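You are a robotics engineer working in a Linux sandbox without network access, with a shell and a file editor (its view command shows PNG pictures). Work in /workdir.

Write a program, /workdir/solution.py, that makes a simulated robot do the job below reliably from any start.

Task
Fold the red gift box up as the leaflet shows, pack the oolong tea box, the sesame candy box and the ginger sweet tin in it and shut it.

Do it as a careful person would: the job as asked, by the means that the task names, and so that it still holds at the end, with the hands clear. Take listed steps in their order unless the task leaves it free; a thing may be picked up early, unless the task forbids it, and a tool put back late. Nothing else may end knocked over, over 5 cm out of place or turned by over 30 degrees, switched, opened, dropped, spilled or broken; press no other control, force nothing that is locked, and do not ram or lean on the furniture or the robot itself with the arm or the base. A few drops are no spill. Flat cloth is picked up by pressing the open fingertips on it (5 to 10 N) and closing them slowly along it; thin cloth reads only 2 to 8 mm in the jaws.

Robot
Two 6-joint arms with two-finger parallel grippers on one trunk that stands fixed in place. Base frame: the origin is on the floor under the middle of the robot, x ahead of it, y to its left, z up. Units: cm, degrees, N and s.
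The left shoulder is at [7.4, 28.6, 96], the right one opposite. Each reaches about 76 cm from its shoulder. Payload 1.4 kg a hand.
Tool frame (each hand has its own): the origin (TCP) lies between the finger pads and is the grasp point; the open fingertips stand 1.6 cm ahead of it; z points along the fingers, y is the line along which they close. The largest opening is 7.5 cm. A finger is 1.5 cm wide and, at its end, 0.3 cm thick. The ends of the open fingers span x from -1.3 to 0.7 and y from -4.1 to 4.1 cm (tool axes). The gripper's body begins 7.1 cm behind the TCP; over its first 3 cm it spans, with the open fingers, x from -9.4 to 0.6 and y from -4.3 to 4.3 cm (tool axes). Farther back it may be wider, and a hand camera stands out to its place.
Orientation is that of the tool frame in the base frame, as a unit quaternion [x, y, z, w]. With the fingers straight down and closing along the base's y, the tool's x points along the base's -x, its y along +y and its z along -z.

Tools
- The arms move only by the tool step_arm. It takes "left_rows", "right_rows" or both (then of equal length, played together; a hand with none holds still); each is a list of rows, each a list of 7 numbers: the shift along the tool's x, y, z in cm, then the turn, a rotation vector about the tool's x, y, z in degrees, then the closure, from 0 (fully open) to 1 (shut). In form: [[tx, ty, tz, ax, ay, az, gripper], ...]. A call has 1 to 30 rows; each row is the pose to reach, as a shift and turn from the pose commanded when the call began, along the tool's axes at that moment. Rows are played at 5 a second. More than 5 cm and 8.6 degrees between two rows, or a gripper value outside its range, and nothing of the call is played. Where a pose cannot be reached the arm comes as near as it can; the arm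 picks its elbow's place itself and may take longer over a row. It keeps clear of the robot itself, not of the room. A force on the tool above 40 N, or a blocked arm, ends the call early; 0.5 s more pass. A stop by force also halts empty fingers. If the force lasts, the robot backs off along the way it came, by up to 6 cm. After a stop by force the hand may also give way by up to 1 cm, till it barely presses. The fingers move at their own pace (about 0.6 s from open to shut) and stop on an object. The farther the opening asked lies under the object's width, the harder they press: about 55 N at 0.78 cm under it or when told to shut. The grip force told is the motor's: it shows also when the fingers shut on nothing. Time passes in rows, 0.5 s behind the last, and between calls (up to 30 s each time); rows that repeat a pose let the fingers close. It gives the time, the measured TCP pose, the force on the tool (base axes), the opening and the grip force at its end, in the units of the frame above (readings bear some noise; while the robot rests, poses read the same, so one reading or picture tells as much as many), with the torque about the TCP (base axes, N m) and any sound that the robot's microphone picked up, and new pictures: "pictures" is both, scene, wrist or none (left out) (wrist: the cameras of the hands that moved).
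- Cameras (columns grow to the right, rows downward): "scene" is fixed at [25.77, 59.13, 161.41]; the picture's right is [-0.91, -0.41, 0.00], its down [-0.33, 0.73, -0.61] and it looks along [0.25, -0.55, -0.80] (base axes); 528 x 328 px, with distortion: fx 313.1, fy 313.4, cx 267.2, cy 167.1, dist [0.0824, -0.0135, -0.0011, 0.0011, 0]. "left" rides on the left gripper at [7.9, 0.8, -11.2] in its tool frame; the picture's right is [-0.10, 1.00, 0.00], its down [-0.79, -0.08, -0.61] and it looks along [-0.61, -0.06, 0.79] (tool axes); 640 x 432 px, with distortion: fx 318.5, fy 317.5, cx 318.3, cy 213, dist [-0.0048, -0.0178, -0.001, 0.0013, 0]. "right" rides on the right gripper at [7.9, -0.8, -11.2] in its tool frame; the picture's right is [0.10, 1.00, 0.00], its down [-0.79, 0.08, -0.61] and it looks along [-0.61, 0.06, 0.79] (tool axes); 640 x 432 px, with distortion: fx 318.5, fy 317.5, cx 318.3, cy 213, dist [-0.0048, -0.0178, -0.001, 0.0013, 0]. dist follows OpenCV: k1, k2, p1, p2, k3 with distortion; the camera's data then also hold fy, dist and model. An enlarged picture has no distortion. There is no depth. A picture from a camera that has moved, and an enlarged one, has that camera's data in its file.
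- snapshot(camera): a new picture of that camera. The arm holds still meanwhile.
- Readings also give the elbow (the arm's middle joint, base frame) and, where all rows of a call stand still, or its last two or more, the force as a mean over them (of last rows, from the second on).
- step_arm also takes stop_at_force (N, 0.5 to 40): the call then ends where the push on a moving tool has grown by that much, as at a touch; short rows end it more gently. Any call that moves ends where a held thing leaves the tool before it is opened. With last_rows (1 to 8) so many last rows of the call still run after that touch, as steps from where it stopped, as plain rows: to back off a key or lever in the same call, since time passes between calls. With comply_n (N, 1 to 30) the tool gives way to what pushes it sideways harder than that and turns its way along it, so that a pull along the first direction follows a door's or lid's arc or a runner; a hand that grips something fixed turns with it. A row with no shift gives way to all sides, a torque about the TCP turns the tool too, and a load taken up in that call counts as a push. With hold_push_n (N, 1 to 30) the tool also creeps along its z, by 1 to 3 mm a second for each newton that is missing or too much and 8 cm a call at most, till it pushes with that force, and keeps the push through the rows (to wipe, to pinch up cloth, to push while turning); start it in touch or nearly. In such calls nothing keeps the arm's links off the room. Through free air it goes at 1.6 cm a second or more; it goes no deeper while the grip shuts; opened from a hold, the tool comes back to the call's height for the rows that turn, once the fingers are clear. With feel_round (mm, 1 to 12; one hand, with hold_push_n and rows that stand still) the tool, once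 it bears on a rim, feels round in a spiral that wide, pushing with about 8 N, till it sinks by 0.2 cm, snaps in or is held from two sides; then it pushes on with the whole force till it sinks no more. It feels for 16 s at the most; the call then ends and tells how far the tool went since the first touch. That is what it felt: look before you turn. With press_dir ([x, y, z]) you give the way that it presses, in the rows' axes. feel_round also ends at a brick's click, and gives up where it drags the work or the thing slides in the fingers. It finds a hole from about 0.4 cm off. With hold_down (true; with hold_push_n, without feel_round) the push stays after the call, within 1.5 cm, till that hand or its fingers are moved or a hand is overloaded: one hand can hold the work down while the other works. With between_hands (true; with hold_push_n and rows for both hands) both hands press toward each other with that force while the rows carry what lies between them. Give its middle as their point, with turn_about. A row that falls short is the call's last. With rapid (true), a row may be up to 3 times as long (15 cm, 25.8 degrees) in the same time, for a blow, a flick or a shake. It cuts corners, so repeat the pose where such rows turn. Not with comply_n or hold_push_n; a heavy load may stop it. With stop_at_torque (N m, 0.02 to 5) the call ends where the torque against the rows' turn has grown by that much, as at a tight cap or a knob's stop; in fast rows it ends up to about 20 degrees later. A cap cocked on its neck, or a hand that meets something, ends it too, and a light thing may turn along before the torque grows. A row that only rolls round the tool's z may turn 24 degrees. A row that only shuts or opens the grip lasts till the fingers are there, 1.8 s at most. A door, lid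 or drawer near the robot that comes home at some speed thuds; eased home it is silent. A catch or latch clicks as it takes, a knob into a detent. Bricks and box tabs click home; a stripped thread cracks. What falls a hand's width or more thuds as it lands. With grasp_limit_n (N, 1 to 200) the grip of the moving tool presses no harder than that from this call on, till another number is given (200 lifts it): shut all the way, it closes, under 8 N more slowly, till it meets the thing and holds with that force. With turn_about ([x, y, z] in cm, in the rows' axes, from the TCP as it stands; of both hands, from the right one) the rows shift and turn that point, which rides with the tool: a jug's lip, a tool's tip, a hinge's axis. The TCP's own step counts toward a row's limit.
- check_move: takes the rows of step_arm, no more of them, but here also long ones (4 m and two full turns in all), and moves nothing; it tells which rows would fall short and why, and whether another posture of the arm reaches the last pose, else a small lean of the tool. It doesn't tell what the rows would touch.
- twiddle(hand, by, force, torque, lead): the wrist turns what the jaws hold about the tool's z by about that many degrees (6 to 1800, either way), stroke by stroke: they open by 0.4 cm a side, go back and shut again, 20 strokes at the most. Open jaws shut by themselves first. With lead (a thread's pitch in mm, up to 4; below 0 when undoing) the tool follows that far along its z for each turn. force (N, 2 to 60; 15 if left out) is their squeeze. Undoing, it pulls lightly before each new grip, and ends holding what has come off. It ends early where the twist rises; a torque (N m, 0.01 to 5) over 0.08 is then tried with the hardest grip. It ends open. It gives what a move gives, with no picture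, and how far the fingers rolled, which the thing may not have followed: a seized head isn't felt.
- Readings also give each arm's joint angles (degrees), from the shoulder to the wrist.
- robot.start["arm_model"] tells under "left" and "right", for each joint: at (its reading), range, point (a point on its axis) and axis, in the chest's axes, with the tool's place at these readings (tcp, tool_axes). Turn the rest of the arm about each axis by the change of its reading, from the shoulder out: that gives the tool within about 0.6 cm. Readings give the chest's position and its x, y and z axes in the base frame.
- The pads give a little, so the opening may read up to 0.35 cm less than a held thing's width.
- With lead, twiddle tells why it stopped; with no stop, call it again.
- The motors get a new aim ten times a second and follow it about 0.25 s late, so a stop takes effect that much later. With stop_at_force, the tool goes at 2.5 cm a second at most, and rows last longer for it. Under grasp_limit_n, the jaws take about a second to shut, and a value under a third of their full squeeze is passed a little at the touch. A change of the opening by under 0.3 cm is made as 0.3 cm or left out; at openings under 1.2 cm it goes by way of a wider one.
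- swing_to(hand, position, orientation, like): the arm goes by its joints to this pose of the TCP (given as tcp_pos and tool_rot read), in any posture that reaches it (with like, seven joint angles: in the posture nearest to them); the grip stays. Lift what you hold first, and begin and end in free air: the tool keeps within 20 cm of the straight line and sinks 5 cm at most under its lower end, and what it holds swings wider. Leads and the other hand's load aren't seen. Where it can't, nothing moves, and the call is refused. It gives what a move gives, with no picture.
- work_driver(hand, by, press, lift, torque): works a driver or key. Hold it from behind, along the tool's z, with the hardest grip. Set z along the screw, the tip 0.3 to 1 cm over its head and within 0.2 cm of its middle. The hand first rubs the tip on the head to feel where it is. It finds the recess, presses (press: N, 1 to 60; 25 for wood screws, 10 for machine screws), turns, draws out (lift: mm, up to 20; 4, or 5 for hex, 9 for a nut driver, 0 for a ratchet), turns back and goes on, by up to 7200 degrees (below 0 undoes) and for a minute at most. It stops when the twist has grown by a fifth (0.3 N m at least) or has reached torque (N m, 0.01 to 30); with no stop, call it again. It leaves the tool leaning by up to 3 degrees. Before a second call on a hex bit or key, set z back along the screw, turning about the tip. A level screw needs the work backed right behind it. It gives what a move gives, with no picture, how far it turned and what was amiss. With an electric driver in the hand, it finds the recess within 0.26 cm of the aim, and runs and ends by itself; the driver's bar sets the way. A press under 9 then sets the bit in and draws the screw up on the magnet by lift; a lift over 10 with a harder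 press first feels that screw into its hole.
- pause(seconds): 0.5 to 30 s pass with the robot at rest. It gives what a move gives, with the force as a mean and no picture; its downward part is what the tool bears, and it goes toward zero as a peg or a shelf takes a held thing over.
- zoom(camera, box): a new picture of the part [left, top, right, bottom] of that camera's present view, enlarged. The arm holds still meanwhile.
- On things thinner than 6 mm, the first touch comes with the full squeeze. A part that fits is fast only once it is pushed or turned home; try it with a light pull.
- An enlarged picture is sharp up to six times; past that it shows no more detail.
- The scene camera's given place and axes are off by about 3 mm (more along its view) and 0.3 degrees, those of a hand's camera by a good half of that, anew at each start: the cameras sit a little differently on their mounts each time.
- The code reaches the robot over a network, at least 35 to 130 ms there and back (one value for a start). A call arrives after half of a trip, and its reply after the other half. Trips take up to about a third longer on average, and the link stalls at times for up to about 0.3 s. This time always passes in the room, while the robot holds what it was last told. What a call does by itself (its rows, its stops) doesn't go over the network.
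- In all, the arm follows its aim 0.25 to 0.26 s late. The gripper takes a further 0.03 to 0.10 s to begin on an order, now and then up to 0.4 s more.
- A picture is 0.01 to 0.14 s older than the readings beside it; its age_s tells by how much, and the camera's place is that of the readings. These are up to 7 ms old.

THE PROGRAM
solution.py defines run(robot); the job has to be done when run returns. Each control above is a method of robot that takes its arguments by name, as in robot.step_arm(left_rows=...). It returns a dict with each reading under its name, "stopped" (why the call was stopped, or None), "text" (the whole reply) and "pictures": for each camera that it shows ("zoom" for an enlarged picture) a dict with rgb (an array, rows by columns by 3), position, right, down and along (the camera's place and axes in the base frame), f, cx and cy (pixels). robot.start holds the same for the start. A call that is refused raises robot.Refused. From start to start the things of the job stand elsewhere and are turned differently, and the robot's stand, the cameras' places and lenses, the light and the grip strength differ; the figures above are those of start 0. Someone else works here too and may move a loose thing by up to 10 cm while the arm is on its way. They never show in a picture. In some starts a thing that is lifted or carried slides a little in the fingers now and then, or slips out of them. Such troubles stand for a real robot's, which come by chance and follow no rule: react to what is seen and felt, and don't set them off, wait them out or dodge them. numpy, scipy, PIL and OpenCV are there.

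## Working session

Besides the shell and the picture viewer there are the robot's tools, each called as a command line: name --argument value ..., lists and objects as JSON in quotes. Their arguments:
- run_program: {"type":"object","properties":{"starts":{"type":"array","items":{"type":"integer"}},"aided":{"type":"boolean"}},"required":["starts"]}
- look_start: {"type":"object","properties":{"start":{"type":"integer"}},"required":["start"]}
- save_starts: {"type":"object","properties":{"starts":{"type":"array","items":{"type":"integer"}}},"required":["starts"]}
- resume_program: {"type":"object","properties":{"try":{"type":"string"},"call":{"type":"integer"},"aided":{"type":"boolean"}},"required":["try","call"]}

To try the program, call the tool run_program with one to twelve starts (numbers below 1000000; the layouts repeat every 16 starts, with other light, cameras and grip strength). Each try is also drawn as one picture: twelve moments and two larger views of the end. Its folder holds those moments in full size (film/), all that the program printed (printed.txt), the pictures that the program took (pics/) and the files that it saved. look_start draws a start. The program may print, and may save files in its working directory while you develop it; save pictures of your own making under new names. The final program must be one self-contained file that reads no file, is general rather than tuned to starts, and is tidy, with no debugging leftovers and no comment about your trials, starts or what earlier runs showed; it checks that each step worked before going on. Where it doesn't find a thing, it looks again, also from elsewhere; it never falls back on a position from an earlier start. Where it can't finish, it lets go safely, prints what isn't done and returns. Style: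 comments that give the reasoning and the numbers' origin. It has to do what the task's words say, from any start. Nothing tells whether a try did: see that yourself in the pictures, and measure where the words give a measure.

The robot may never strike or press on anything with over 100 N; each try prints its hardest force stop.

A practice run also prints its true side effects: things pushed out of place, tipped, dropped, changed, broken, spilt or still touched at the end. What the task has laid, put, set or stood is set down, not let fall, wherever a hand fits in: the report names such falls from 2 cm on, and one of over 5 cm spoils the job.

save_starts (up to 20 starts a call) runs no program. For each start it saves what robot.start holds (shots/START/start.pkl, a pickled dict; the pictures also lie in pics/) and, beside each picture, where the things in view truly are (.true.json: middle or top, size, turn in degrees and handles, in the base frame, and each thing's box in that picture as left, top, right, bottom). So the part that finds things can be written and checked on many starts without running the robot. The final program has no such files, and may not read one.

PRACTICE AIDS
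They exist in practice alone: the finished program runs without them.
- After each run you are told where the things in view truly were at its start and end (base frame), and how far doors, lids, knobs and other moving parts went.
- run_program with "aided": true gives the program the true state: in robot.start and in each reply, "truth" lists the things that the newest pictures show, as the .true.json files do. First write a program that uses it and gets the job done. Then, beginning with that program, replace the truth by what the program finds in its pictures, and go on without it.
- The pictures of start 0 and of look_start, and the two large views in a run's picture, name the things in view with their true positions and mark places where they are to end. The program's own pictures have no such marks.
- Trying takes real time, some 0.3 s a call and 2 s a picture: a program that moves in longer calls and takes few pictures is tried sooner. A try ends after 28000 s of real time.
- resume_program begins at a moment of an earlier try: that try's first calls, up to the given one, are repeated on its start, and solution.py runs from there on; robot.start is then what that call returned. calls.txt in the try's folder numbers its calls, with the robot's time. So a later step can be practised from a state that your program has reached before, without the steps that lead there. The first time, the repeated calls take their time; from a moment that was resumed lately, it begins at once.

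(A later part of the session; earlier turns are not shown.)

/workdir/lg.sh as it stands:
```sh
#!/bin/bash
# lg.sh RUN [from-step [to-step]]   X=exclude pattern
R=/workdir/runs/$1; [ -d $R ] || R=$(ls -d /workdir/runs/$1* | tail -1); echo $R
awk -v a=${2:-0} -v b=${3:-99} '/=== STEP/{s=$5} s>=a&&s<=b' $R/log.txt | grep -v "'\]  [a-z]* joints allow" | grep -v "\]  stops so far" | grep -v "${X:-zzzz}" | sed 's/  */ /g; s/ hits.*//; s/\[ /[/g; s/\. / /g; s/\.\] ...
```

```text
truly, parts that move: red gift box left front ear turns from 90 (shut) to 0 (open) degrees: -0 at the start, -18.4 to 158.6 on the way, 89.6 at the end; red gift box front wall turns from 90 (shut) to 0 (open) degrees: 0 at the start, 0 to 143.1 on the way, 89.4 at the end; red gift box left outer wall turns from 90 (shut) to 0 (open) degrees: 0 at the start, 0 to 90.5 on the way, 89.6 at the end; red gift box left wall top turns from 90 (shut) to 0 (open) degrees: 0 at the start, 0 to 98.4 on the way, 89.4 at the end; red gift box left inner wall turns from 90 (shut) to 0 (open) degrees: 0 at the start, 0 to 110.5 on the way, 90 at the end; red gift box right front ear turns from 90 (shut) to 0 (open) degrees: -0 at the start, -18.4 to 156.1 on the way, 89.6 at the end; red gift box left back ear turns from 90 (shut) to 0 (open) degrees: 0 at the start, -72.7 to 157.2 on the way, 89.6 at the end; red gift box back wall turns from 90 (shut) to 0 (open) degrees: -0 at the start, -0.1 to 160.5 on the way, 90.6 at the end
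The box is folded, packed and shut.

start 172: the program ran to its end; ended at 1583 s after 1045 calls; force stops 0; side effects: none; picture: runs/096_start172/film.png
truly, at the start (base frame, cm): red gift box middle [44.1, 18.1, 74.1], turned -87.0 degrees; oolong tea box middle [64.2, -31.4, 75.5], turned 14.0 degrees; red gift box inside top [44.5, 18.2, 74.3], turned -87.0 degrees; sesame candy box middle [62.3, -24.0, 75.3], turned 14.0 degrees; ginger sweet tin middle [60.5, -16.4, 75.3], turned 14.0 degrees; red gift box right front ear middle [35.3, 4.7, 74.1], turned to -0.0 degrees (shut 90.0, open 0.0); red gift box front wall middle [34.4, 17.5, 74.1], turned to 0.0 degrees (shut 90.0, open 0.0); red gift box right outer wall middle [45.0, 4.4, 74.1], turned to 0.0 degrees (shut 90.0, open 0.0); red gift box right wall top middle [45.2, 0.7, 74.1], turned to 0.0 degrees (shut 90.0, open 0.0); red gift box right inner wall middle [45.4, -3.0, 74.1], turned to 0.0 degrees (shut 90.0, open 0.0); red gift box left front ear middle [33.7, 30.4, 74.1], turned to -0.0 degrees (shut 90.0, open 0.0); red gift box right back ear middle [54.6, 5.9, 74.1], turned to 0.0 degrees (shut 90.0, open 0.0); red gift box back wall middle [53.9, 18.7, 74.1], turned to -0.0 degrees (shut 90.0, open 0.0); red gift box left outer wall middle [43.3, 31.9, 74.1], turned to 0.0 degrees (shut 90.0, open 0.0); red gift box left wall top middle [43.1, 35.6, 74.1], turned to 0.0 degrees (shut 90.0, open 0.0); gift tray middle [62.3, -24.0, 74.7], turned 14.0 degrees
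truly, at the end (base frame, cm): red gift box middle [40.8, 11.3, 74.1], turned -91.0 degrees; red gift box left wall top middle [41.0, 21.3, 81.0], turned to 88.1 degrees (shut 90.0, open 0.0); red gift box left outer wall middle [41.0, 21.7, 77.6], turned to 89.6 degrees (shut 90.0, open 0.0); red gift box left lid wing middle [41.1, 20.5, 78.2], turned to 89.4 degrees (shut 90.0, open 0.0); red gift box lid middle [40.9, 11.3, 80.7], turned to 91.5 degrees (shut 90.0, open 0.0); red gift box front wall middle [34.4, 11.4, 77.5], turned to 89.4 degrees (shut 90.0, open 0.0); red gift box tuck flap middle [34.7, 11.4, 77.4], turned to 88.1 degrees (shut 90.0, open 0.0); red gift box right wall top middle [40.6, 1.3, 81.0], turned to 89.8 degrees (shut 90.0, open 0.0); red gift box right outer wall middle [40.6, 0.9, 77.6], turned to 89.6 degrees (shut 90.0, open 0.0); red gift box back wall middle [47.2, 11.2, 77.6], turned to 90.6 degrees (shut 90.0, open 0.0); red gift box right inner wall middle [40.7, 1.7, 77.6], turned to 89.6 degrees (shut 90.0, open 0.0); red gift box right lid wing middle [40.8, 2.2, 78.2], turned to 91.4 degrees (shut 90.0, open 0.0); gift tray middle [62.6, -24.0, 74.7], turned 13.0 degrees
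truly, parts that move: red gift box right front ear turns from 90 (shut) to 0 (open) degrees: -0 at the start, -25.3 to 156.3 on the way, 89.6 at the end; red gift box front wall turns from 90 (shut) to 0 (open) degrees: 0 at the start, -0.2 to 145.6 on the way, 89.4 at the end; red gift box right outer wall turns from 90 (shut) to 0 (open) degrees: 0 at the start, -1.2 to 90.4 on the way, 89.6 at the end; red gift box right wall top turns from 90 (shut) to 0 (open) degrees: 0 at the start, -0.1 to 98.9 on the way, 89.8 at the end; red gift box right inner wall turns from 90 (shut) to 0 (open) degrees: 0 at the start, 0 to 107.7 on the way, 89.6 at the end; red gift box left front ear turns from 90 (shut) to 0 (open) degrees: -0 at the start, -25.3 to 150.7 on the way, 89.6 at the end; red gift box right back ear turns from 90 (shut) to 0 (open) degrees: 0 at the start, -72.3 to 153.4 on the way, 89.6 at the end; red gift box back wall turns from 90 (shut) to 0 (open) degrees: -0 at the start, -0 to 160.4 on the way, 90.6 at the end
The box is folded, packed and shut.

start 173: the program ran to its end; ended at 1621 s after 1003 calls; force stops 0; side effects: none; picture: runs/096_start173/film.png
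truly, at the start (base frame, cm): red gift box middle [48.8, 13.0, 74.1], turned -32.0 degrees; oolong tea box middle [35.1, -15.4, 75.5], turned -95.0 degrees; red gift box inside top [49.0, 13.3, 74.3], turned -32.0 degrees; sesame candy box middle [42.7, -16.0, 75.3], turned -95.0 degrees; ginger sweet tin middle [50.5, -16.6, 75.3], turned -95.0 degrees; red gift box left front ear middle [32.8, 11.6, 74.1], turned to -0.0 degrees (shut 90.0, open 0.0); gift tray middle [42.7, -16.0, 74.7], turned -95.0 degrees; red gift box left outer wall middle [37.1, 20.2, 74.1], turned to 0.0 degrees (shut 90.0, open 0.0); red gift box left wall top middle [34.0, 22.2, 74.1], turned to 0.0 degrees (shut 90.0, open 0.0); red gift box front wall middle [43.7, 4.7, 74.1], turned to 0.0 degrees (shut 90.0, open 0.0); red gift box left inner wall middle [30.8, 24.1, 74.1], turned to 0.0 degrees (shut 90.0, open 0.0); red gift box left back ear middle [43.0, 28.0, 74.1], turned to 0.0 degrees (shut 90.0, open 0.0); red gift box back wall middle [54.0, 21.3, 74.1], turned to -0.0 degrees (shut 90.0, open 0.0); red gift box right front ear middle [54.6, -2.0, 74.1], turned to -0.0 degrees (shut 90.0, open 0.0); red gift box right outer wall middle [60.5, 5.7, 74.1], turned to 0.0 degrees (shut 90.0, open 0.0); red gift box left lid wing middle [49.1, 35.8, 74.1], turned to 0.0 degrees (shut 90.0, open 0.0)
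truly, at the end (base frame, cm): red gift box middle [40.9, 9.6, 74.1], turned -91.0 degrees; red gift box left wall top middle [41.1, 19.6, 81.0], turned to 85.4 degrees (shut 90.0, open 0.0); red gift box left outer wall middle [41.1, 19.9, 77.6], turned to 89.6 degrees (shut 90.0, open 0.0); red gift box left lid wing middle [41.2, 18.8, 78.2], turned to 90.0 degrees (shut 90.0, open 0.0); red gift box left inner wall middle [41.1, 19.2, 77.7], turned to 94.0 degrees (shut 90.0, open 0.0); gift tray middle [42.7, -15.9, 74.7], turned -95.0 degrees; red gift box lid middle [41.0, 9.6, 80.7], turned to 91.5 degrees (shut 90.0, open 0.0); red gift box front wall middle [34.5, 9.7, 77.5], turned to 89.4 degrees (shut 90.0, open 0.0); red gift box tuck flap middle [34.8, 9.7, 77.4], turned to 88.1 degrees (shut 90.0, open 0.0); red gift box right wall top middle [40.7, -0.5, 81.0], turned to 88.5 degrees (shut 90.0, open 0.0); red gift box right front ear middle [37.1, -0.4, 77.5], turned to 89.6 degrees (shut 90.0, open 0.0); red gift box right outer wall middle [40.7, -0.8, 77.6], turned to 89.6 degrees (shut 90.0, open 0.0); red gift box back wall middle [47.3, 9.4, 77.6], turned to 90.6 degrees (shut 90.0, open 0.0); red gift box right inner wall middle [40.7, -0.1, 77.6], turned to 90.9 degrees (shut 90.0, open 0.0); red gift box right lid wing middle [40.8, 0.4, 78.2], turned to 90.8 degrees (shut 90.0, open 0.0)
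truly, parts that move: red gift box left front ear turns from 90 (shut) to 0 (open) degrees: -0 at the start, -21.1 to 148.1 on the way, 89.6 at the end; red gift box left outer wall turns from 90 (shut) to 0 (open) degrees: 0 at the start, 0 to 90.4 on the way, 89.6 at the end; red gift box left wall top turns from 90 (shut) to 0 (open) degrees: 0 at the start, 0 to 98.2 on the way, 85.4 at the end; red gift box front wall turns from 90 (shut) to 0 (open) degrees: 0 at the start, 0 to 144 on the way, 89.4 at the end; red gift box left inner wall turns from 90 (shut) to 0 (open) degrees: 0 at the start, 0 to 105.4 on the way, 94 at the end; red gift box left back ear turns from 90 (shut) to 0 (open) degrees: 0 at the start, -58.8 to 156.8 on the way, 89.6 at the end; red gift box back wall turns from 90 (shut) to 0 (open) degrees: -0 at the start, -0 to 156.5 on the way, 90.6 at the end; red gift box right front ear turns from 90 (shut) to 0 (open) degrees: -0 at the start, -21.1 to 161.8 on the way, 89.6 at the end
The box is folded, packed and shut.

start 174: the program ran to its end; ended at 1699 s after 1083 calls; force stops 0; side effects: none; picture: runs/096_start174/film.png
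truly, at the start (base frame, cm): red gift box middle [35.1, 17.5, 74.1], turned -98.0 degrees; oolong tea box middle [26.9, -28.1, 75.5], turned -78.0 degrees; red gift box inside top [35.5, 17.5, 74.3], turned -98.0 degrees; sesame candy box middle [34.4, -26.6, 75.3], turned -78.0 degrees; ginger sweet tin middle [42.0, -25.0, 75.3], turned -78.0 degrees; red gift box right front ear middle [23.8, 6.1, 74.1], turned to -0.0 degrees (shut 90.0, open 0.0); gift tray middle [34.4, -26.6, 74.7], turned -78.0 degrees; red gift box right outer wall middle [33.2, 3.9, 74.1], turned to 0.0 degrees (shut 90.0, open 0.0); red gift box right wall top middle [32.7, 0.2, 74.1], turned to 0.0 degrees (shut 90.0, open 0.0); red gift box right inner wall middle [32.2, -3.4, 74.1], turned to 0.0 degrees (shut 90.0, open 0.0); red gift box front wall middle [25.4, 18.9, 74.1], turned to 0.0 degrees (shut 90.0, open 0.0); red gift box right back ear middle [42.9, 3.5, 74.1], turned to 0.0 degrees (shut 90.0, open 0.0); red gift box back wall middle [44.8, 16.2, 74.1], turned to -0.0 degrees (shut 90.0, open 0.0); red gift box left front ear middle [27.3, 31.6, 74.1], turned to -0.0 degrees (shut 90.0, open 0.0); red gift box right lid wing middle [52.9, 3.2, 74.1], turned to 0.0 degrees (shut 90.0, open 0.0); red gift box left outer wall middle [37.0, 31.2, 74.1], turned to 0.0 degrees (shut 90.0, open 0.0)
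truly, at the end (base frame, cm): red gift box middle [41.4, 9.8, 74.1], turned -90.0 degrees; gift tray middle [33.9, -26.7, 74.7], turned -78.0 degrees; red gift box left wall top middle [41.4, 19.8, 81.0], turned to 89.4 degrees (shut 90.0, open 0.0); red gift box left outer wall middle [41.4, 20.1, 77.6], turned to 89.6 degrees (shut 90.0, open 0.0); red gift box left lid wing middle [41.5, 19.0, 78.2], turned to 89.1 degrees (shut 90.0, open 0.0); red gift box lid middle [41.4, 9.8, 80.7], turned to 91.1 degrees (shut 90.0, open 0.0); red gift box front wall middle [34.9, 9.8, 77.5], turned to 89.3 degrees (shut 90.0, open 0.0); red gift box tuck flap middle [35.2, 9.8, 77.4], turned to 88.5 degrees (shut 90.0, open 0.0); red gift box right wall top middle [41.4, -0.2, 81.0], turned to 89.1 degrees (shut 90.0, open 0.0); red gift box right outer wall middle [41.4, -0.6, 77.6], turned to 89.6 degrees (shut 90.0, open 0.0); red gift box right inner wall middle [41.4, 0.1, 77.6], turned to 90.3 degrees (shut 90.0, open 0.0); red gift box back wall middle [47.7, 9.8, 77.6], turned to 91.0 degrees (shut 90.0, open 0.0); red gift box right lid wing middle [41.4, 0.6, 78.2], turned to 89.9 degrees (shut 90.0, open 0.0)
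truly, parts that move: red gift box right front ear turns from 90 (shut) to 0 (open) degrees: -0 at the start, -15.8 to 160.9 on the way, 89.6 at the end; red gift box right outer wall turns from 90 (shut) to 0 (open) degrees: 0 at the start, 0 to 90.4 on the way, 89.6 at the end; red gift box right wall top turns from 90 (shut) to 0 (open) degrees: 0 at the start, -0.2 to 98.7 on the way, 89.1 at the end; red gift box right inner wall turns from 90 (shut) to 0 (open) degrees: 0 at the start, 0 to 110.2 on the way, 90.3 at the end; red gift box front wall turns from 90 (shut) to 0 (open) degrees: 0 at the start, -0.1 to 142.3 on the way, 89.3 at the end; red gift box right back ear turns from 90 (shut) to 0 (open) degrees: 0 at the start, -65.4 to 151.7 on the way, 89.6 at the end; red gift box back wall turns from 90 (shut) to 0 (open) degrees: -0 at the start, -0 to 158.6 on the way, 91 at the end; red gift box left front ear turns from 90 (shut) to 0 (open) degrees: -0 at the start, -15.8 to 151.4 on the way, 89.6 at the end
The box is folded, packed and shut.

start 175: the program ran to its end; ended at 1650 s after 1015 calls; force stops 0; side effects: none; picture: runs/096_start175/film.png
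truly, at the start (base frame, cm): red gift box middle [48.7, 10.7, 74.1], turned 4.0 degrees; oolong tea box middle [50.7, -26.3, 75.5], turned 30.0 degrees; red gift box inside top [48.7, 11.1, 74.3], turned 4.0 degrees; sesame candy box middle [46.9, -19.7, 75.3], turned 30.0 degrees; ginger sweet tin middle [43.0, -12.9, 75.3], turned 30.0 degrees; red gift box left wall top middle [31.3, 9.5, 74.1], turned to 0.0 degrees (shut 90.0, open 0.0); red gift box left outer wall middle [35.0, 9.7, 74.1], turned to 0.0 degrees (shut 90.0, open 0.0); red gift box left inner wall middle [27.6, 9.2, 74.1], turned to 0.0 degrees (shut 90.0, open 0.0); red gift box left back ear middle [35.2, 19.4, 74.1], turned to 0.0 degrees (shut 90.0, open 0.0); red gift box left front ear middle [36.6, 0.1, 74.1], turned to -0.0 degrees (shut 90.0, open 0.0); gift tray middle [46.9, -19.7, 74.7], turned 30.0 degrees; red gift box back wall middle [48.0, 20.5, 74.1], turned to -0.0 degrees (shut 90.0, open 0.0); red gift box left lid wing middle [35.6, 29.3, 74.1], turned to 0.0 degrees (shut 90.0, open 0.0); red gift box front wall middle [49.4, 1.0, 74.1], turned to 0.0 degrees (shut 90.0, open 0.0); red gift box lid middle [47.3, 30.1, 74.1], turned to 0.0 degrees (shut 90.0, open 0.0); red gift box right outer wall middle [62.4, 11.7, 74.1], turned to 0.0 degrees (shut 90.0, open 0.0)
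truly, at the end (base frame, cm): red gift box middle [40.2, 10.7, 74.1], turned -91.0 degrees; red gift box left wall top middle [40.3, 20.7, 81.0], turned to 89.5 degrees (shut 90.0, open 0.0); red gift box left outer wall middle [40.3, 21.1, 77.6], turned to 89.6 degrees (shut 90.0, open 0.0); red gift box left lid wing middle [40.4, 19.9, 78.2], turned to 89.9 degrees (shut 90.0, open 0.0); gift tray middle [46.9, -19.7, 74.7], turned 30.0 degrees; red gift box lid middle [40.3, 10.7, 80.7], turned to 91.4 degrees (shut 90.0, open 0.0); red gift box front wall middle [33.8, 10.8, 77.5], turned to 89.4 degrees (shut 90.0, open 0.0); red gift box tuck flap middle [34.1, 10.8, 77.4], turned to 88.2 degrees (shut 90.0, open 0.0); red gift box right wall top middle [40.1, 0.7, 80.9], turned to 90.5 degrees (shut 90.0, open 0.0); red gift box back wall middle [46.6, 10.6, 77.6], turned to 90.7 degrees (shut 90.0, open 0.0); red gift box right outer wall middle [40.1, 0.4, 77.6], turned to 89.6 degrees (shut 90.0, open 0.0); red gift box right inner wall middle [40.1, 1.1, 77.6], turned to 88.8 degrees (shut 90.0, open 0.0); red gift box right lid wing middle [40.2, 1.5, 78.2], turned to 89.1 degrees (shut 90.0, open 0.0)
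truly, parts that move: red gift box left wall top turns from 90 (shut) to 0 (open) degrees: 0 at the start, 0 to 99.1 on the way, 89.5 at the end; red gift box left outer wall turns from 90 (shut) to 0 (open) degrees: 0 at the start, -0.1 to 90.4 on the way, 89.6 at the end; red gift box left inner wall turns from 90 (shut) to 0 (open) degrees: 0 at the start, 0 to 110.1 on the way, 89.9 at the end; red gift box left back ear turns from 90 (shut) to 0 (open) degrees: 0 at the start, -73.5 to 154.5 on the way, 89.6 at the end; red gift box left front ear turns from 90 (shut) to 0 (open) degrees: -0 at the start, -13.7 to 153.2 on the way, 89.6 at the end; red gift box back wall turns from 90 (shut) to 0 (open) degrees: -0 at the start, -0 to 160.8 on the way, 90.7 at the end; red gift box left lid wing turns from 90 (shut) to 0 (open) degrees: 0 at the start, 0 to 150.5 on the way, 89.9 at the end; red gift box front wall turns from 90 (shut) to 0 (open) degrees: 0 at the start, 0 to 141.5 on the way, 89.4 at the end
The box is folded, packed and shut.

start 176: the program ran to its end; ended at 1586 s after 988 calls; force stops 0; side effects: none; picture: runs/096_start176/film.png
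truly, at the start (base frame, cm): red gift box middle [48.0, 7.3, 74.1], turned -5.0 degrees; oolong tea box middle [54.4, -26.2, 75.5], turned 125.0 degrees; red gift box inside top [48.1, 7.7, 74.3], turned -5.0 degrees; sesame candy box middle [48.2, -30.6, 75.3], turned 125.0 degrees; ginger sweet tin middle [41.9, -35.1, 75.3], turned 125.0 degrees; red gift box left inner wall middle [27.0, 9.4, 74.1], turned to 0.0 degrees (shut 90.0, open 0.0); red gift box left wall top middle [30.6, 9.0, 74.1], turned to 0.0 degrees (shut 90.0, open 0.0); red gift box left outer wall middle [34.4, 8.7, 74.1], turned to 0.0 degrees (shut 90.0, open 0.0); red gift box left front ear middle [34.3, -1.1, 74.1], turned to -0.0 degrees (shut 90.0, open 0.0); red gift box left back ear middle [36.2, 18.2, 74.1], turned to 0.0 degrees (shut 90.0, open 0.0); gift tray middle [48.2, -30.6, 74.7], turned 125.0 degrees; red gift box front wall middle [47.1, -2.4, 74.1], turned to 0.0 degrees (shut 90.0, open 0.0); red gift box left lid wing middle [38.2, 27.9, 74.1], turned to 0.0 degrees (shut 90.0, open 0.0); red gift box back wall middle [49.0, 17.1, 74.1], turned to -0.0 degrees (shut 90.0, open 0.0); red gift box lid middle [49.9, 26.7, 74.1], turned to 0.0 degrees (shut 90.0, open 0.0); red gift box right front ear middle [59.9, -3.5, 74.1], turned to -0.0 degrees (shut 90.0, open 0.0)
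truly, at the end (base frame, cm): red gift box middle [40.7, 11.0, 74.1], turned -91.0 degrees; red gift box left wall top middle [40.8, 21.1, 81.0], turned to 85.4 degrees (shut 90.0, open 0.0); red gift box left outer wall middle [40.8, 21.4, 77.6], turned to 89.6 degrees (shut 90.0, open 0.0); red gift box left lid wing middle [40.9, 20.2, 78.2], turned to 91.0 degrees (shut 90.0, open 0.0); red gift box left inner wall middle [40.8, 20.7, 77.7], turned to 94.0 degrees (shut 90.0, open 0.0); gift tray middle [48.5, -30.4, 74.7], turned 125.0 degrees; red gift box lid middle [40.7, 11.0, 80.7], turned to 91.2 degrees (shut 90.0, open 0.0); red gift box front wall middle [34.3, 11.1, 77.5], turned to 89.4 degrees (shut 90.0, open 0.0); red gift box tuck flap middle [34.6, 11.1, 77.4], turned to 88.4 degrees (shut 90.0, open 0.0); red gift box right wall top middle [40.5, 1.0, 81.0], turned to 85.2 degrees (shut 90.0, open 0.0); red gift box right outer wall middle [40.5, 0.7, 77.6], turned to 89.6 degrees (shut 90.0, open 0.0); red gift box back wall middle [47.0, 11.0, 77.6], turned to 90.9 degrees (shut 90.0, open 0.0); red gift box right inner wall middle [40.6, 1.4, 77.7], turned to 94.2 degrees (shut 90.0, open 0.0); red gift box right lid wing middle [40.6, 1.9, 78.2], turned to 90.4 degrees (shut 90.0, open 0.0)
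truly, parts that move: red gift box left inner wall turns from 90 (shut) to 0 (open) degrees: 0 at the start, 0 to 106.4 on the way, 94 at the end; red gift box left wall top turns from 90 (shut) to 0 (open) degrees: 0 at the start, 0 to 99 on the way, 85.4 at the end; red gift box left outer wall turns from 90 (shut) to 0 (open) degrees: 0 at the start, 0 to 90.4 on the way, 89.6 at the end; red gift box left front ear turns from 90 (shut) to 0 (open) degrees: -0 at the start, -21.7 to 149.5 on the way, 89.6 at the end; red gift box left back ear turns from 90 (shut) to 0 (open) degrees: 0 at the start, -49.6 to 155.9 on the way, 89.6 at the end; red gift box front wall turns from 90 (shut) to 0 (open) degrees: 0 at the start, 0 to 144.3 on the way, 89.4 at the end; red gift box left lid wing turns from 90 (shut) to 0 (open) degrees: 0 at the start, 0 to 152.2 on the way, 91 at the end; red gift box back wall turns from 90 (shut) to 0 (open) degrees: -0 at the start, -0 to 153.7 on the way, 90.9 at the end
The box is folded, packed and shut.

start 177: the program ran to its end; ended at 1818 s after 1179 calls; force stops 0; side effects: none; picture: runs/096_start177/film.png
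truly, at the start (base frame, cm): red gift box middle [33.3, 17.7, 74.1], turned -101.0 degrees; oolong tea box middle [49.1, -23.4, 75.5], turned 18.0 degrees; red gift box inside top [33.7, 17.6, 74.3], turned -101.0 degrees; sesame candy box middle [46.8, -16.1, 75.3], turned 18.0 degrees; ginger sweet tin middle [44.4, -8.7, 75.3], turned 18.0 degrees; red gift box right outer wall middle [30.6, 4.2, 74.1], turned to 0.0 degrees (shut 90.0, open 0.0); red gift box front wall middle [23.7, 19.6, 74.1], turned to 0.0 degrees (shut 90.0, open 0.0); red gift box right front ear middle [21.3, 6.9, 74.1], turned to -0.0 degrees (shut 90.0, open 0.0); red gift box right wall top middle [29.9, 0.5, 74.1], turned to 0.0 degrees (shut 90.0, open 0.0); red gift box back wall middle [42.9, 15.8, 74.1], turned to -0.0 degrees (shut 90.0, open 0.0); red gift box right back ear middle [40.3, 3.2, 74.1], turned to 0.0 degrees (shut 90.0, open 0.0); red gift box right inner wall middle [29.2, -3.1, 74.1], turned to 0.0 degrees (shut 90.0, open 0.0); red gift box left outer wall middle [35.9, 31.2, 74.1], turned to 0.0 degrees (shut 90.0, open 0.0); red gift box left front ear middle [26.3, 32.2, 74.1], turned to -0.0 degrees (shut 90.0, open 0.0); red gift box lid middle [52.3, 13.9, 74.1], turned to 0.0 degrees (shut 90.0, open 0.0); red gift box right lid wing middle [50.1, 2.4, 74.1], turned to 0.0 degrees (shut 90.0, open 0.0)
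truly, at the end (base frame, cm): red gift box middle [40.9, 10.7, 74.1], turned -91.0 degrees; red gift box left wall top middle [41.1, 20.7, 81.0], turned to 78.5 degrees (shut 90.0, open 0.0); red gift box left front ear middle [37.6, 20.8, 77.5], turned to 89.6 degrees (shut 90.0, open 0.0); red gift box left outer wall middle [41.1, 21.0, 77.6], turned to 89.7 degrees (shut 90.0, open 0.0); red gift box left inner wall middle [41.1, 20.3, 77.7], turned to 100.8 degrees (shut 90.0, open 0.0); red gift box left lid wing middle [41.2, 19.9, 78.2], turned to 89.7 degrees (shut 90.0, open 0.0); gift tray middle [46.9, -16.1, 74.7], turned 17.0 degrees; red gift box lid middle [41.0, 10.7, 80.7], turned to 91.5 degrees (shut 90.0, open 0.0); red gift box front wall middle [34.5, 10.8, 77.5], turned to 89.4 degrees (shut 90.0, open 0.0); red gift box tuck flap middle [34.8, 10.8, 77.4], turned to 88.1 degrees (shut 90.0, open 0.0); red gift box right wall top middle [40.7, 0.7, 81.0], turned to 82.2 degrees (shut 90.0, open 0.0); red gift box back wall middle [47.3, 10.5, 77.6], turned to 90.6 degrees (shut 90.0, open 0.0); red gift box right outer wall middle [40.7, 0.3, 77.6], turned to 89.6 degrees (shut 90.0, open 0.0); red gift box right inner wall middle [40.7, 1.0, 77.7], turned to 97.1 degrees (shut 90.0, open 0.0); red gift box right lid wing middle [40.8, 1.6, 78.2], turned to 92.6 degrees (shut 90.0, open 0.0)
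truly, parts that move: red gift box right outer wall turns from 90 (shut) to 0 (open) degrees: 0 at the start, 0 to 90.5 on the way, 89.6 at the end; red gift box front wall turns from 90 (shut) to 0 (open) degrees: 0 at the start, 0 to 142.2 on the way, 89.4 at the end; red gift box right front ear turns from 90 (shut) to 0 (open) degrees: -0 at the start, -15.8 to 155.2 on the way, 89.6 at the end; red gift box right wall top turns from 90 (shut) to 0 (open) degrees: 0 at the start, -0.1 to 84.6 on the way, 82.2 at the end; red gift box back wall turns from 90 (shut) to 0 (open) degrees: -0 at the start, -0 to 160.4 on the way, 90.6 at the end; red gift box right back ear turns from 90 (shut) to 0 (open) degrees: 0 at the start, -72.3 to 155.2 on the way, 89.6 at the end; red gift box right inner wall turns from 90 (shut) to 0 (open) degrees: 0 at the start, 0 to 138.2 on the way, 97.1 at the end; red gift box left outer wall turns from 90 (shut) to 0 (open) degrees: 0 at the start, -0.1 to 90.5 on the way, 89.7 at the end
The box is folded, packed and shut.

start 178: the program ran to its end; ended at 635 s after 402 calls; force stops 0; side effects: none; picture: runs/096_start178/film.png
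truly, at the start (base frame, cm): red gift box middle [37.0, 13.0, 74.1], turned -45.0 degrees; oolong tea box middle [40.7, -19.0, 75.5], turned -164.0 degrees; red gift box inside top [37.3, 13.3, 74.3], turned -45.0 degrees; sesame candy box middle [42.8, -26.3, 75.3], turned -164.0 degrees; ginger sweet tin middle [44.9, -33.8, 75.3], turned -164.0 degrees; red gift box front wall middle [30.1, 6.2, 74.1], turned to 0.0 degrees (shut 90.0, open 0.0); red gift box left front ear middle [21.1, 15.4, 74.1], turned to -0.0 degrees (shut 90.0, open 0.0); red gift box right front ear middle [39.2, -2.9, 74.1], turned to -0.0 degrees (shut 90.0, open 0.0); red gift box left outer wall middle [27.4, 22.8, 74.1], turned to 0.0 degrees (shut 90.0, open 0.0); gift tray middle [42.8, -26.3, 74.7], turned -164.0 degrees; red gift box right outer wall middle [46.7, 3.3, 74.1], turned to 0.0 degrees (shut 90.0, open 0.0); red gift box left wall top middle [24.7, 25.5, 74.1], turned to 0.0 degrees (shut 90.0, open 0.0); red gift box back wall middle [44.0, 19.9, 74.1], turned to -0.0 degrees (shut 90.0, open 0.0); red gift box right wall top middle [49.3, 0.6, 74.1], turned to 0.0 degrees (shut 90.0, open 0.0); red gift box left inner wall middle [22.1, 28.1, 74.1], turned to 0.0 degrees (shut 90.0, open 0.0); red gift box left back ear middle [34.8, 29.0, 74.1], turned to 0.0 degrees (shut 90.0, open 0.0)
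truly, at the end (base frame, cm): red gift box middle [35.3, -8.4, 80.2], turned -61.0 degrees; oolong tea box middle [34.7, -23.0, 75.5], turned -149.0 degrees; red gift box inside top [35.5, -8.2, 79.9], turned -61.0 degrees; sesame candy box middle [39.8, -27.9, 75.3], turned -151.0 degrees; ginger sweet tin middle [43.5, -34.7, 75.3], turned -151.0 degrees; red gift box right front ear middle [40.8, -20.0, 88.4], turned to -9.4 degrees (shut 90.0, open 0.0); red gift box right wall top middle [43.8, -23.6, 80.2], turned to 1.2 degrees (shut 90.0, open 0.0); red gift box right outer wall middle [42.0, -20.4, 80.2], turned to 0.7 degrees (shut 90.0, open 0.0); red gift box right inner wall middle [45.8, -26.8, 80.3], turned to 1.3 degrees (shut 90.0, open 0.0); gift tray middle [39.7, -28.0, 74.7], turned -150.0 degrees; red gift box front wall middle [34.9, -8.6, 88.1], turned to 76.1 degrees (shut 90.0, open 0.0); red gift box right back ear middle [46.9, -16.7, 74.7], turned to -3.9 degrees (shut 90.0, open 0.0); red gift box back wall middle [40.8, -5.3, 74.9], turned to 69.7 degrees (shut 90.0, open 0.0); red gift box left front ear middle [28.3, 2.4, 88.4], turned to -10.1 degrees (shut 90.0, open 0.0); red gift box left inner wall middle [25.1, 10.2, 80.2], turned to 0.1 degrees (shut 90.0, open 0.0); red gift box right lid wing middle [54.9, -10.9, 74.7], turned to 0.0 degrees (shut 90.0, open 0.0)
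truly, parts that move: red gift box front wall turns from 90 (shut) to 0 (open) degrees: 0 at the start, -0.1 to 144.7 on the way, 76.1 at the end; red gift box left front ear turns from 90 (shut) to 0 (open) degrees: -0 at the start, -23 to -0 on the way, -10.1 at the end; red gift box right front ear turns from 90 (shut) to 0 (open) degrees: -0 at the start, -23 to -0 on the way, -9.4 at the end; red gift box left outer wall turns from 90 (shut) to 0 (open) degrees: 0 at the start, 0 to 4 on the way, 0.5 at the end; red gift box right outer wall turns from 90 (shut) to 0 (open) degrees: 0 at the start, -2.1 to 6.7 on the way, 0.7 at the end; red gift box left wall top turns from 90 (shut) to 0 (open) degrees: 0 at the start, 0 to 0.4 on the way, 0.4 at the end; red gift box back wall turns from 90 (shut) to 0 (open) degrees: -0 at the start, -0 to 161 on the way, 69.7 at the end; red gift box right wall top turns from 90 (shut) to 0 (open) degrees: 0 at the start, -0.1 to 2.3 on the way, 1.2 at the end
Giving up: the front wall slips out of the fingers. Not done: fold the ears in on the right; lock the side wall on the right; fold the ears in on the left; lock the side wall on the left; fold the lid's tuck flap; set the box ready for packing; pack the oolong tea box; pack the sesame candy box; pack the ginger sweet tin; set the things clear of the lid's wings; fold the lid's left wing; fold the lid's right wing; shut the lid.

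start 179: the program ran to its end; ended at 1536 s after 955 calls; force stops 0; side effects: none; picture: runs/096_start179/film.png
truly, at the start (base frame, cm): red gift box middle [49.9, 13.1, 74.1], turned 10.0 degrees; oolong tea box middle [56.5, -9.6, 75.5], turned 102.0 degrees; red gift box inside top [49.8, 13.5, 74.3], turned 10.0 degrees; sesame candy box middle [49.0, -11.1, 75.3], turned 102.0 degrees; ginger sweet tin middle [41.4, -12.7, 75.3], turned 102.0 degrees; red gift box left back ear middle [35.5, 20.3, 74.1], turned to 0.0 degrees (shut 90.0, open 0.0); red gift box left outer wall middle [36.4, 10.7, 74.1], turned to 0.0 degrees (shut 90.0, open 0.0); red gift box left wall top middle [32.7, 10.0, 74.1], turned to 0.0 degrees (shut 90.0, open 0.0); red gift box left inner wall middle [29.1, 9.3, 74.1], turned to 0.0 degrees (shut 90.0, open 0.0); red gift box back wall middle [48.1, 22.8, 74.1], turned to -0.0 degrees (shut 90.0, open 0.0); red gift box left lid wing middle [34.8, 30.2, 74.1], turned to 0.0 degrees (shut 90.0, open 0.0); red gift box left front ear middle [38.9, 1.3, 74.1], turned to -0.0 degrees (shut 90.0, open 0.0); red gift box lid middle [46.4, 32.2, 74.1], turned to 0.0 degrees (shut 90.0, open 0.0); red gift box front wall middle [51.6, 3.5, 74.1], turned to 0.0 degrees (shut 90.0, open 0.0); red gift box right back ear middle [60.8, 24.9, 74.1], turned to 0.0 degrees (shut 90.0, open 0.0); red gift box tuck flap middle [44.8, 41.4, 74.1], turned to -0.0 degrees (shut 90.0, open 0.0)
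truly, at the end (base frame, cm): red gift box middle [39.2, 9.6, 74.1], turned -92.0 degrees; red gift box left wall top middle [39.6, 19.6, 81.0], turned to 90.1 degrees (shut 90.0, open 0.0); red gift box left outer wall middle [39.6, 20.0, 77.6], turned to 89.6 degrees (shut 90.0, open 0.0); red gift box left inner wall middle [39.6, 19.3, 77.6], turned to 89.3 degrees (shut 90.0, open 0.0); red gift box lid middle [39.3, 9.6, 80.7], turned to 91.5 degrees (shut 90.0, open 0.0); red gift box front wall middle [32.8, 9.9, 77.5], turned to 89.4 degrees (shut 90.0, open 0.0); red gift box tuck flap middle [33.1, 9.9, 77.4], turned to 88.1 degrees (shut 90.0, open 0.0); gift tray middle [49.1, -10.9, 74.7], turned 101.0 degrees; red gift box right wall top middle [38.8, -0.4, 81.0], turned to 84.3 degrees (shut 90.0, open 0.0); red gift box right outer wall middle [38.8, -0.7, 77.6], turned to 89.6 degrees (shut 90.0, open 0.0); red gift box right inner wall middle [38.8, 0.0, 77.7], turned to 95.1 degrees (shut 90.0, open 0.0); red gift box back wall middle [45.5, 9.4, 77.6], turned to 90.6 degrees (shut 90.0, open 0.0); red gift box right lid wing middle [38.9, 0.5, 78.2], turned to 91.2 degrees (shut 90.0, open 0.0)
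truly, parts that move: red gift box left back ear turns from 90 (shut) to 0 (open) degrees: 0 at the start, -73.8 to 155.8 on the way, 89.6 at the end; red gift box left outer wall turns from 90 (shut) to 0 (open) degrees: 0 at the start, 0 to 90.4 on the way, 89.6 at the end; red gift box left wall top turns from 90 (shut) to 0 (open) degrees: 0 at the start, -0.1 to 98.6 on the way, 90.1 at the end; red gift box left inner wall turns from 90 (shut) to 0 (open) degrees: 0 at the start, 0 to 106 on the way, 89.3 at the end; red gift box back wall turns from 90 (shut) to 0 (open) degrees: -0 at the start, -0 to 160.9 on the way, 90.6 at the end; red gift box left lid wing turns from 90 (shut) to 0 (open) degrees: 0 at the start, 0 to 154.1 on the way, 92.1 at the end; red gift box left front ear turns from 90 (shut) to 0 (open) degrees: -0 at the start, -23.2 to 146 on the way, 89.6 at the end; red gift box lid turns from 90 (shut) to 0 (open) degrees: 0 at the start, -40.7 to 91.5 on the way, 91.5 at the end
The box is folded, packed and shut.

start 180: the program ran to its end; ended at 1536 s after 1026 calls; force stops 0; side effects: none; picture: runs/096_start180/film.png
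truly, at the start (base frame, cm): red gift box middle [36.2, 15.2, 74.1], turned -87.0 degrees; oolong tea box middle [56.4, -20.7, 75.5], turned 97.0 degrees; red gift box inside top [36.6, 15.2, 74.3], turned -87.0 degrees; sesame candy box middle [48.9, -21.7, 75.3], turned 97.0 degrees; ginger sweet tin middle [41.2, -22.7, 75.3], turned 97.0 degrees; red gift box right inner wall middle [37.3, -6.0, 74.1], turned to 0.0 degrees (shut 90.0, open 0.0); gift tray middle [48.9, -21.7, 74.7], turned 97.0 degrees; red gift box right wall top middle [37.1, -2.3, 74.1], turned to 0.0 degrees (shut 90.0, open 0.0); red gift box right outer wall middle [36.9, 1.4, 74.1], turned to 0.0 degrees (shut 90.0, open 0.0); red gift box front wall middle [26.4, 14.6, 74.1], turned to 0.0 degrees (shut 90.0, open 0.0); red gift box right front ear middle [27.2, 1.8, 74.1], turned to -0.0 degrees (shut 90.0, open 0.0); red gift box right back ear middle [46.5, 2.8, 74.1], turned to 0.0 degrees (shut 90.0, open 0.0); red gift box left front ear middle [25.8, 27.5, 74.1], turned to -0.0 degrees (shut 90.0, open 0.0); red gift box back wall middle [46.0, 15.7, 74.1], turned to -0.0 degrees (shut 90.0, open 0.0); red gift box left outer wall middle [35.5, 28.9, 74.1], turned to 0.0 degrees (shut 90.0, open 0.0); red gift box right lid wing middle [56.3, 4.5, 74.1], turned to 0.0 degrees (shut 90.0, open 0.0)
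truly, at the end (base frame, cm): red gift box middle [38.7, 11.2, 74.1], turned -90.0 degrees; red gift box left wall top middle [38.8, 21.2, 81.0], turned to 81.1 degrees (shut 90.0, open 0.0); red gift box left outer wall middle [38.8, 21.5, 77.6], turned to 89.7 degrees (shut 90.0, open 0.0); red gift box left inner wall middle [38.8, 20.8, 77.7], turned to 98.2 degrees (shut 90.0, open 0.0); red gift box left lid wing middle [38.8, 20.3, 78.2], turned to 90.6 degrees (shut 90.0, open 0.0); gift tray middle [49.1, -21.6, 74.7], turned 97.0 degrees; red gift box lid middle [38.8, 11.2, 80.7], turned to 91.5 degrees (shut 90.0, open 0.0); red gift box front wall middle [32.3, 11.2, 77.5], turned to 89.4 degrees (shut 90.0, open 0.0); red gift box tuck flap middle [32.6, 11.2, 77.4], turned to 88.1 degrees (shut 90.0, open 0.0); red gift box right wall top middle [38.7, 1.2, 81.0], turned to 87.1 degrees (shut 90.0, open 0.0); red gift box right front ear middle [35.2, 1.2, 77.5], turned to 89.6 degrees (shut 90.0, open 0.0); red gift box back wall middle [45.1, 11.2, 77.6], turned to 90.6 degrees (shut 90.0, open 0.0); red gift box right outer wall middle [38.7, 0.8, 77.6], turned to 89.6 degrees (shut 90.0, open 0.0); red gift box right inner wall middle [38.7, 1.5, 77.6], turned to 92.3 degrees (shut 90.0, open 0.0); red gift box right lid wing middle [38.8, 2.1, 78.2], turned to 93.5 degrees (shut 90.0, open 0.0)
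truly, parts that move: red gift box right inner wall turns from 90 (shut) to 0 (open) degrees: 0 at the start, 0 to 133.7 on the way, 92.3 at the end; red gift box right wall top turns from 90 (shut) to 0 (open) degrees: 0 at the start, -0.1 to 89.3 on the way, 87.1 at the end; red gift box right outer wall turns from 90 (shut) to 0 (open) degrees: 0 at the start, 0 to 90.5 on the way, 89.6 at the end; red gift box front wall turns from 90 (shut) to 0 (open) degrees: 0 at the start, -0.1 to 145 on the way, 89.4 at the end; red gift box right front ear turns from 90 (shut) to 0 (open) degrees: -0 at the start, -23.8 to 155.2 on the way, 89.6 at the end; red gift box right back ear turns from 90 (shut) to 0 (open) degrees: 0 at the start, -72.1 to 162.7 on the way, 89.6 at the end; red gift box left front ear turns from 90 (shut) to 0 (open) degrees: -0 at the start, -23.8 to 150.5 on the way, 89.6 at the end; red gift box back wall turns from 90 (shut) to 0 (open) degrees: -0 at the start, -0 to 160.3 on the way, 90.6 at the end
The box is folded, packed and shut.
```

```bash
cd /workdir; N=400 W=175 X="zzzz" ./lg.sh 096_start178 2 3 | grep -v learn | tail -75
```

```text
304  ! press:1401 ['l'] left hand out of reach, approached as far as the arm can: row 1 (row 1: the arm would meet the robot's body; short by 0.5 cm and 8.0 degrees)
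304  go press:1401 l tip [-6.9 -6.9 3.6] goal [-5.6 -6.9 3.6] F [2 -0.1 0.8] w 0.21 g 58
305  see hold:1436 [39.1 21.3 2.5] err [0 -0.1 0.7] front=80(73) Lfrontear=-14(-10)
306  see hold:1436 [39.1 21.3 2.5] err [-0 -0 0.8] front=79(73) Lfrontear=-14(-10)
307  ! release:1411 ['l'] left hand out of reach, approached as far as the arm can: row 1 (row 1: the arm would meet the robot's body; short by 0.2 cm and 7.0 degrees)
308  ! release:1411 ['l'] left hand out of reach, approached as far as the arm can: row 1 (row 1: the arm would meet the robot's body; short by 0.2 cm and 7.0 degrees)
309  ! release:1411 ['l'] left hand out of reach, approached as far as the arm can: row 1 (row 1: the arm would meet the robot's body; short by 0.2 cm and 7.0 degrees)
310  ! release:1411 ['l'] left hand out of reach, approached as far as the arm can: row 1 (row 1: the arm would meet the robot's body; short by 0.2 cm and 7.0 degrees)
311  ! release:1411 ['l'] left hand out of reach, approached as far as the arm can: row 1 (row 1: the arm would meet the robot's body; short by 0.2 cm and 7.0 degrees)
312  ! release:1411 ['l'] left hand out of reach, approached as far as the arm can: row 1 (row 1: the arm would meet the robot's body; short by 0.1 cm and 7.0 degrees)
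313  ! release:1411 ['l'] left hand out of reach, approached as far as the arm can: row 1 (row 1: the arm would meet the robot's body; short by 0.2 cm and 8.0 degrees)
314  ! release:1411 ['l'] left hand out of reach, approached as far as the arm can: row 1 (row 1: the arm would meet the robot's body; short by 0.2 cm and 8.0 degrees)
315  ! release:1411 ['l'] left hand out of reach, approached as far as the arm can: row 1 (row 1: the arm would meet the robot's body; short by 0.1 cm and 8.0 degrees)
316  ! release:1411 ['l'] left hand out of reach, approached as far as the arm can: row 1 (row 1: the arm would meet the robot's body; short by 0.2 cm and 8.0 degrees)
317  ! release:1411 ['l'] left hand out of reach, approached as far as the arm can: row 1 (row 1: the arm would meet the robot's body; short by 0.2 cm and 8.0 degrees)
318  ! release:1411 ['l'] left hand out of reach, approached as far as the arm can: row 1 (row 1: the arm would meet the robot's body; short by 0.2 cm and 8.0 degrees)
318  go release:1411 l tip [-5.7 -7.2 3.6] goal [-5.5 -8.5 3.6] F [-0.4 -1.1 1.3] w 0.21 g 58
319  go release:1411 l tip [-4.2 -8.5 4.3] goal [-5.3 -8.5 3.6] F [-2.8 0.6 0.9] w 0.23 g 58
320  go release:1413 l tip [-4.8 -8.4 3.9] goal [-5.3 -8.5 3.6] F [-1.1 1.3 -0.1] w 0.21 g 59
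321  go release:1414 l tip [-5.4 -8 3.5] goal [-5.3 -8.5 3.6] F [-1.4 0.7 0 ] w 4.53 g 0
322  go release:1415 l tip [-6.2 -7.9 10.2] goal [-5.8 -8.5 10.8] F [1.7 0.3 -1 ] w 4.53 g 0
323  go let_go:1422 l tip [-8.9 17.2 20.7] goal [-6.3 17.5 20.3] F [2.5 0.3 0.1] w 4.53 g 0
326  see hold:1440 [21.8 22.1 11.1] err [-19.8 14.5 95.4] tilt 1 front=126(86) Lfrontear=-14(-10) Router=0(4)
329  see hold:1440 [41.7 7.6 95.9] err [0.1 0 180.1] tilt 1 front=55(86) Lfrontear=-14(-10) Router=0(4)
331  ! __init__:1357 ['l'] left hand out of reach, approached as far as the arm can: row 3 (row 3: joint 6 at its end (1 is at the shoulder); short by 0.7 cm and 2.0 degrees)
331  go __init__:1357 l tip [-2.2 -13 7.2] goal [-6.1 -12 7.3] F [2.9 3.2 -0.3] w 4.53 g 0
333  see __init__:1357 [42.9 5.2 92.6] err [-1.3 -0 -176.1] tilt 31 front=40(86) back=95(76) lid=-20(-25) Lbackear=-43(-17) Rbackear=-40(-26)
334  go __init__:1357 l tip [-0.9 -10.9 5.1] goal [-4.7 -11 6.2] F [-4 -6.3 -0.4] w 4.53 g 0
336  see __init__:1357 [43.3 4.8 91 ] err [-3.7 -0.2 -176.8] tilt 58 front=29(86) back=95(75) lid=-20(-24) Lbackear=-43(-17) Rbackear=-40(-23)
337  go __init__:1357 l tip [-0.1 -9.5 3 ] goal [-3.5 -9.8 4.5] F [-0.7 -2.1 0.4] w 4.53 g 0
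339  see __init__:1357 [53.9 -4.1 84.2] err [7.9 -9.9 -179.6] tilt 60 front=44(85) back=97(74) lid=-19(-22) Lbackear=-43(-12) Rbackear=-40(-12)
341  see __init__:1357 [53.7 -4.3 84.4] err [7.8 -10.1 -179.4] tilt 60 front=34(84) back=97(74) lid=-18(-22) Lbackear=-43(-12) Rbackear=-40(-14)
342  go __init__:1359 l tip [5.7 4.7 1.4] goal [-5.6 -9.3 2.1] F [2 0.5 4.2] w 4.53 g 0
343  go __init__:1360 l tip [5.4 5.7 0.7] goal [-5.6 -9.3 2.1] F [1.2 1.9 2.8] w 0.00 g 5
344  go release:1411 l tip [5.2 5.6 1 ] goal [-5.6 -6.6 3.6] F [4.2 5.8 3.9] w 0.00 g 6
345  go release:1411 l tip [4.4 4.9 0.9] goal [-5.6 -6.5 3.6] F [4.2 3.6 5.1] w 0.00 g 6
346  go release:1413 l tip [5 5 1.9] goal [-5.6 -6.5 3.6] F [1.4 1.9 -0.1] w 0.00 g 6
347  go release:1414 l tip [3.9 3.4 1.8] goal [-5.6 -6.5 3.6] F [2.6 1.7 0.8] w 4.49 g 0
348  go release:1415 l tip [4 3.4 7.2] goal [-5.6 -7 10.8] F [-4.6 -5.8 0.3] w 4.49 g 0
350  go let_go:1422 l tip [41.6 26.1 21.3] goal [40.5 25.8 20.3] F [0.4 -3.7 0.9] w 4.49 g 0
353  see hold:1440 [64.3 -7.8 106.8] err [21.8 -11 199.1] tilt 59 front=126(78) Lbackear=-43(-2) Rbackear=-40(-4)
356  see hold:1440 [64.2 -7.7 106.7] err [21.7 -10.9 -161.1] tilt 59 front=126(78) Lbackear=-43(-2) Rbackear=-40(-4)
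358  go __init__:1357 l tip [14 5.5 6 ] goal [10 6.3 7.7] F [-5.8 -4.6 -0.3] w 4.49 g 0
360  see __init__:1357 [64.1 -8 106.1] err [21.6 -11.2 -161.6] tilt 59 front=112(78) back=97(71) Lbackear=-43(-2) Rbackear=-40(-4)
361  go __init__:1359 l tip [15.6 8 1.5] goal [-5.6 -6.4 3.6] F [-0.9 -0.6 1.5] w 4.49 g 0
362  go __init__:1360 l tip [14.8 7.3 1.2] goal [-5.6 -6.4 3.6] F [-0.9 -0.2 2.8] w 0.00 g 45
363  go release:1411 l tip [14.9 7.5 0.5] goal [-5.6 -6.4 3.6] F [7 4 3] w 0.00 g 44
364  go release:1411 l tip [14.8 7.7 0.5] goal [-5.6 -6.5 3.6] F [2.7 0 3.4] w 0.00 g 45
365  go release:1413 l tip [15.2 7.7 1 ] goal [-5.6 -6.5 3.6] F [-2 -1.8 0.8] w 0.00 g 45
366  go release:1414 l tip [14.6 7.1 1.1] goal [-5.6 -6.5 3.6] F [6.3 4.1 -0.2] w 4.49 g 0
367  go release:1415 l tip [15.1 7.3 5.3] goal [-5.6 -7 10.8] F [5.6 2.7 0.6] w 4.49 g 0
369  go let_go:1422 l tip [54.5 17.9 21.3] goal [53.6 17.9 20.3] F [0.1 -3.2 1.9] w 4.49 g 0
372  see hold:1440 [58.5 -6.8 96.5] err [15.8 -9.5 -174.3] tilt 71 front=-4(78) Lbackear=-43(-2) Rbackear=-40(-1)
375  see hold:1440 [58.3 -6.7 96.2] err [15.7 -9.5 -174.6] tilt 71 front=-3(78) Lbackear=-43(-2) Rbackear=-40(-1)
376  go __init__:1357 l tip [12.8 6.3 1.3] goal [9.2 6.3 1.8] F [-2.3 -3.4 -0.2] w 4.49 g 0
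378  see __init__:1357 [46.8 -9.7 97.1] err [5.5 -7.9 178.3] tilt 69 front=15(90) back=96(76) lid=-19(-10) Lbackear=-43(-1)
380  see __init__:1357 [46.3 -9.8 97.2] err [5.2 -7.9 178.4] tilt 68 front=15(91) back=97(75) lid=-19(-10) Lbackear=-43(-1)
381  go __init__:1357 l tip [9.5 -3.6 2.4] goal [5.6 -3.2 3.3] F [-3.9 -6.9 -1 ] w 4.49 g 0
383  see __init__:1357 [42.4 -10.5 90.6] err [2 -8.2 170.8] tilt 62 front=19(86) back=97(74) lid=-19(-10) Lbackear=-43(-1) Rbackear=-40(-1)
385  see __init__:1357 [42.3 -10.5 90.2] err [2 -8.2 170.4] tilt 62 front=21(86) back=97(74) lid=-19(-10) Lbackear=-43(-1) Rbackear=-40(-1)
386  go __init__:1357 l tip [7.1 -4.2 3.1] goal [3.3 -4.1 3.8] F [-1.3 -1 -0.6] w 4.49 g 0
388  see __init__:1357 [41 -10.6 91.2] err [1.3 -8.1 171.4] tilt 54 front=19(87) back=97(73) lid=-19(-11) Lbackear=-43(-2) Rbackear=-40(-2)
389  go __init__:1359 l tip [4.9 -1.1 0.9] goal [-5.6 -9.7 1.3] F [-0.8 -4.8 5.2] w 4.49 g 0
390  go __init__:1360 l tip [4.2 -1.3 0.5] goal [-5.6 -9.7 1.3] F [2 -0.9 4.3] w 0.00 g 45
391  go release:1411 l tip [2.4 -1.3 1.1] goal [-5.6 -6.6 3.6] F [0.1 -0.1 2 ] w 0.00 g 44
392  go release:1411 l tip [3.6 -0.4 1.1] goal [-5.6 -6.5 3.6] F [3.7 2.1 2 ] w 0.00 g 44
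393  go release:1413 l tip [1.9 -1.9 1.5] goal [-5.6 -6.5 3.6] F [6.4 5.1 0.6] w 0.00 g 44
394  go release:1414 l tip [3.8 -0.6 1.9] goal [-5.6 -6.5 3.6] F [1.2 1.4 0.4] w 4.53 g 0
395  go release:1415 l tip [0.5 -3.7 7.3] goal [-5.6 -7 10.8] F [-3.5 -1.5 -0.4] w 4.53 g 0
397  go let_go:1422 l tip [50 8.5 21.1] goal [49.2 8.1 20.3] F [0.5 -2.2 0.6] w 4.53 g 0
400  see hold:1440 [42.4 -11.3 92.7] err [7.2 -2.7 154 ] tilt 63 front=31(76) back=97(70) Rbackear=-40(-4)
400  FAILED Stuck('the front wall slips out of the fingers')
401  go hands_off:2763 l tip [51.1 8.6 21.1] goal [50.2 8.2 20.3] F [-0.3 -0.9 -0.1] w 4.53 g 0
402  go hands_off:2763 r tip [-18.3 11.3 20.2] goal [-18 10.8 20.3] F [0.2 -0 0.7] w 0.00 g 42
402  === END real 966
```

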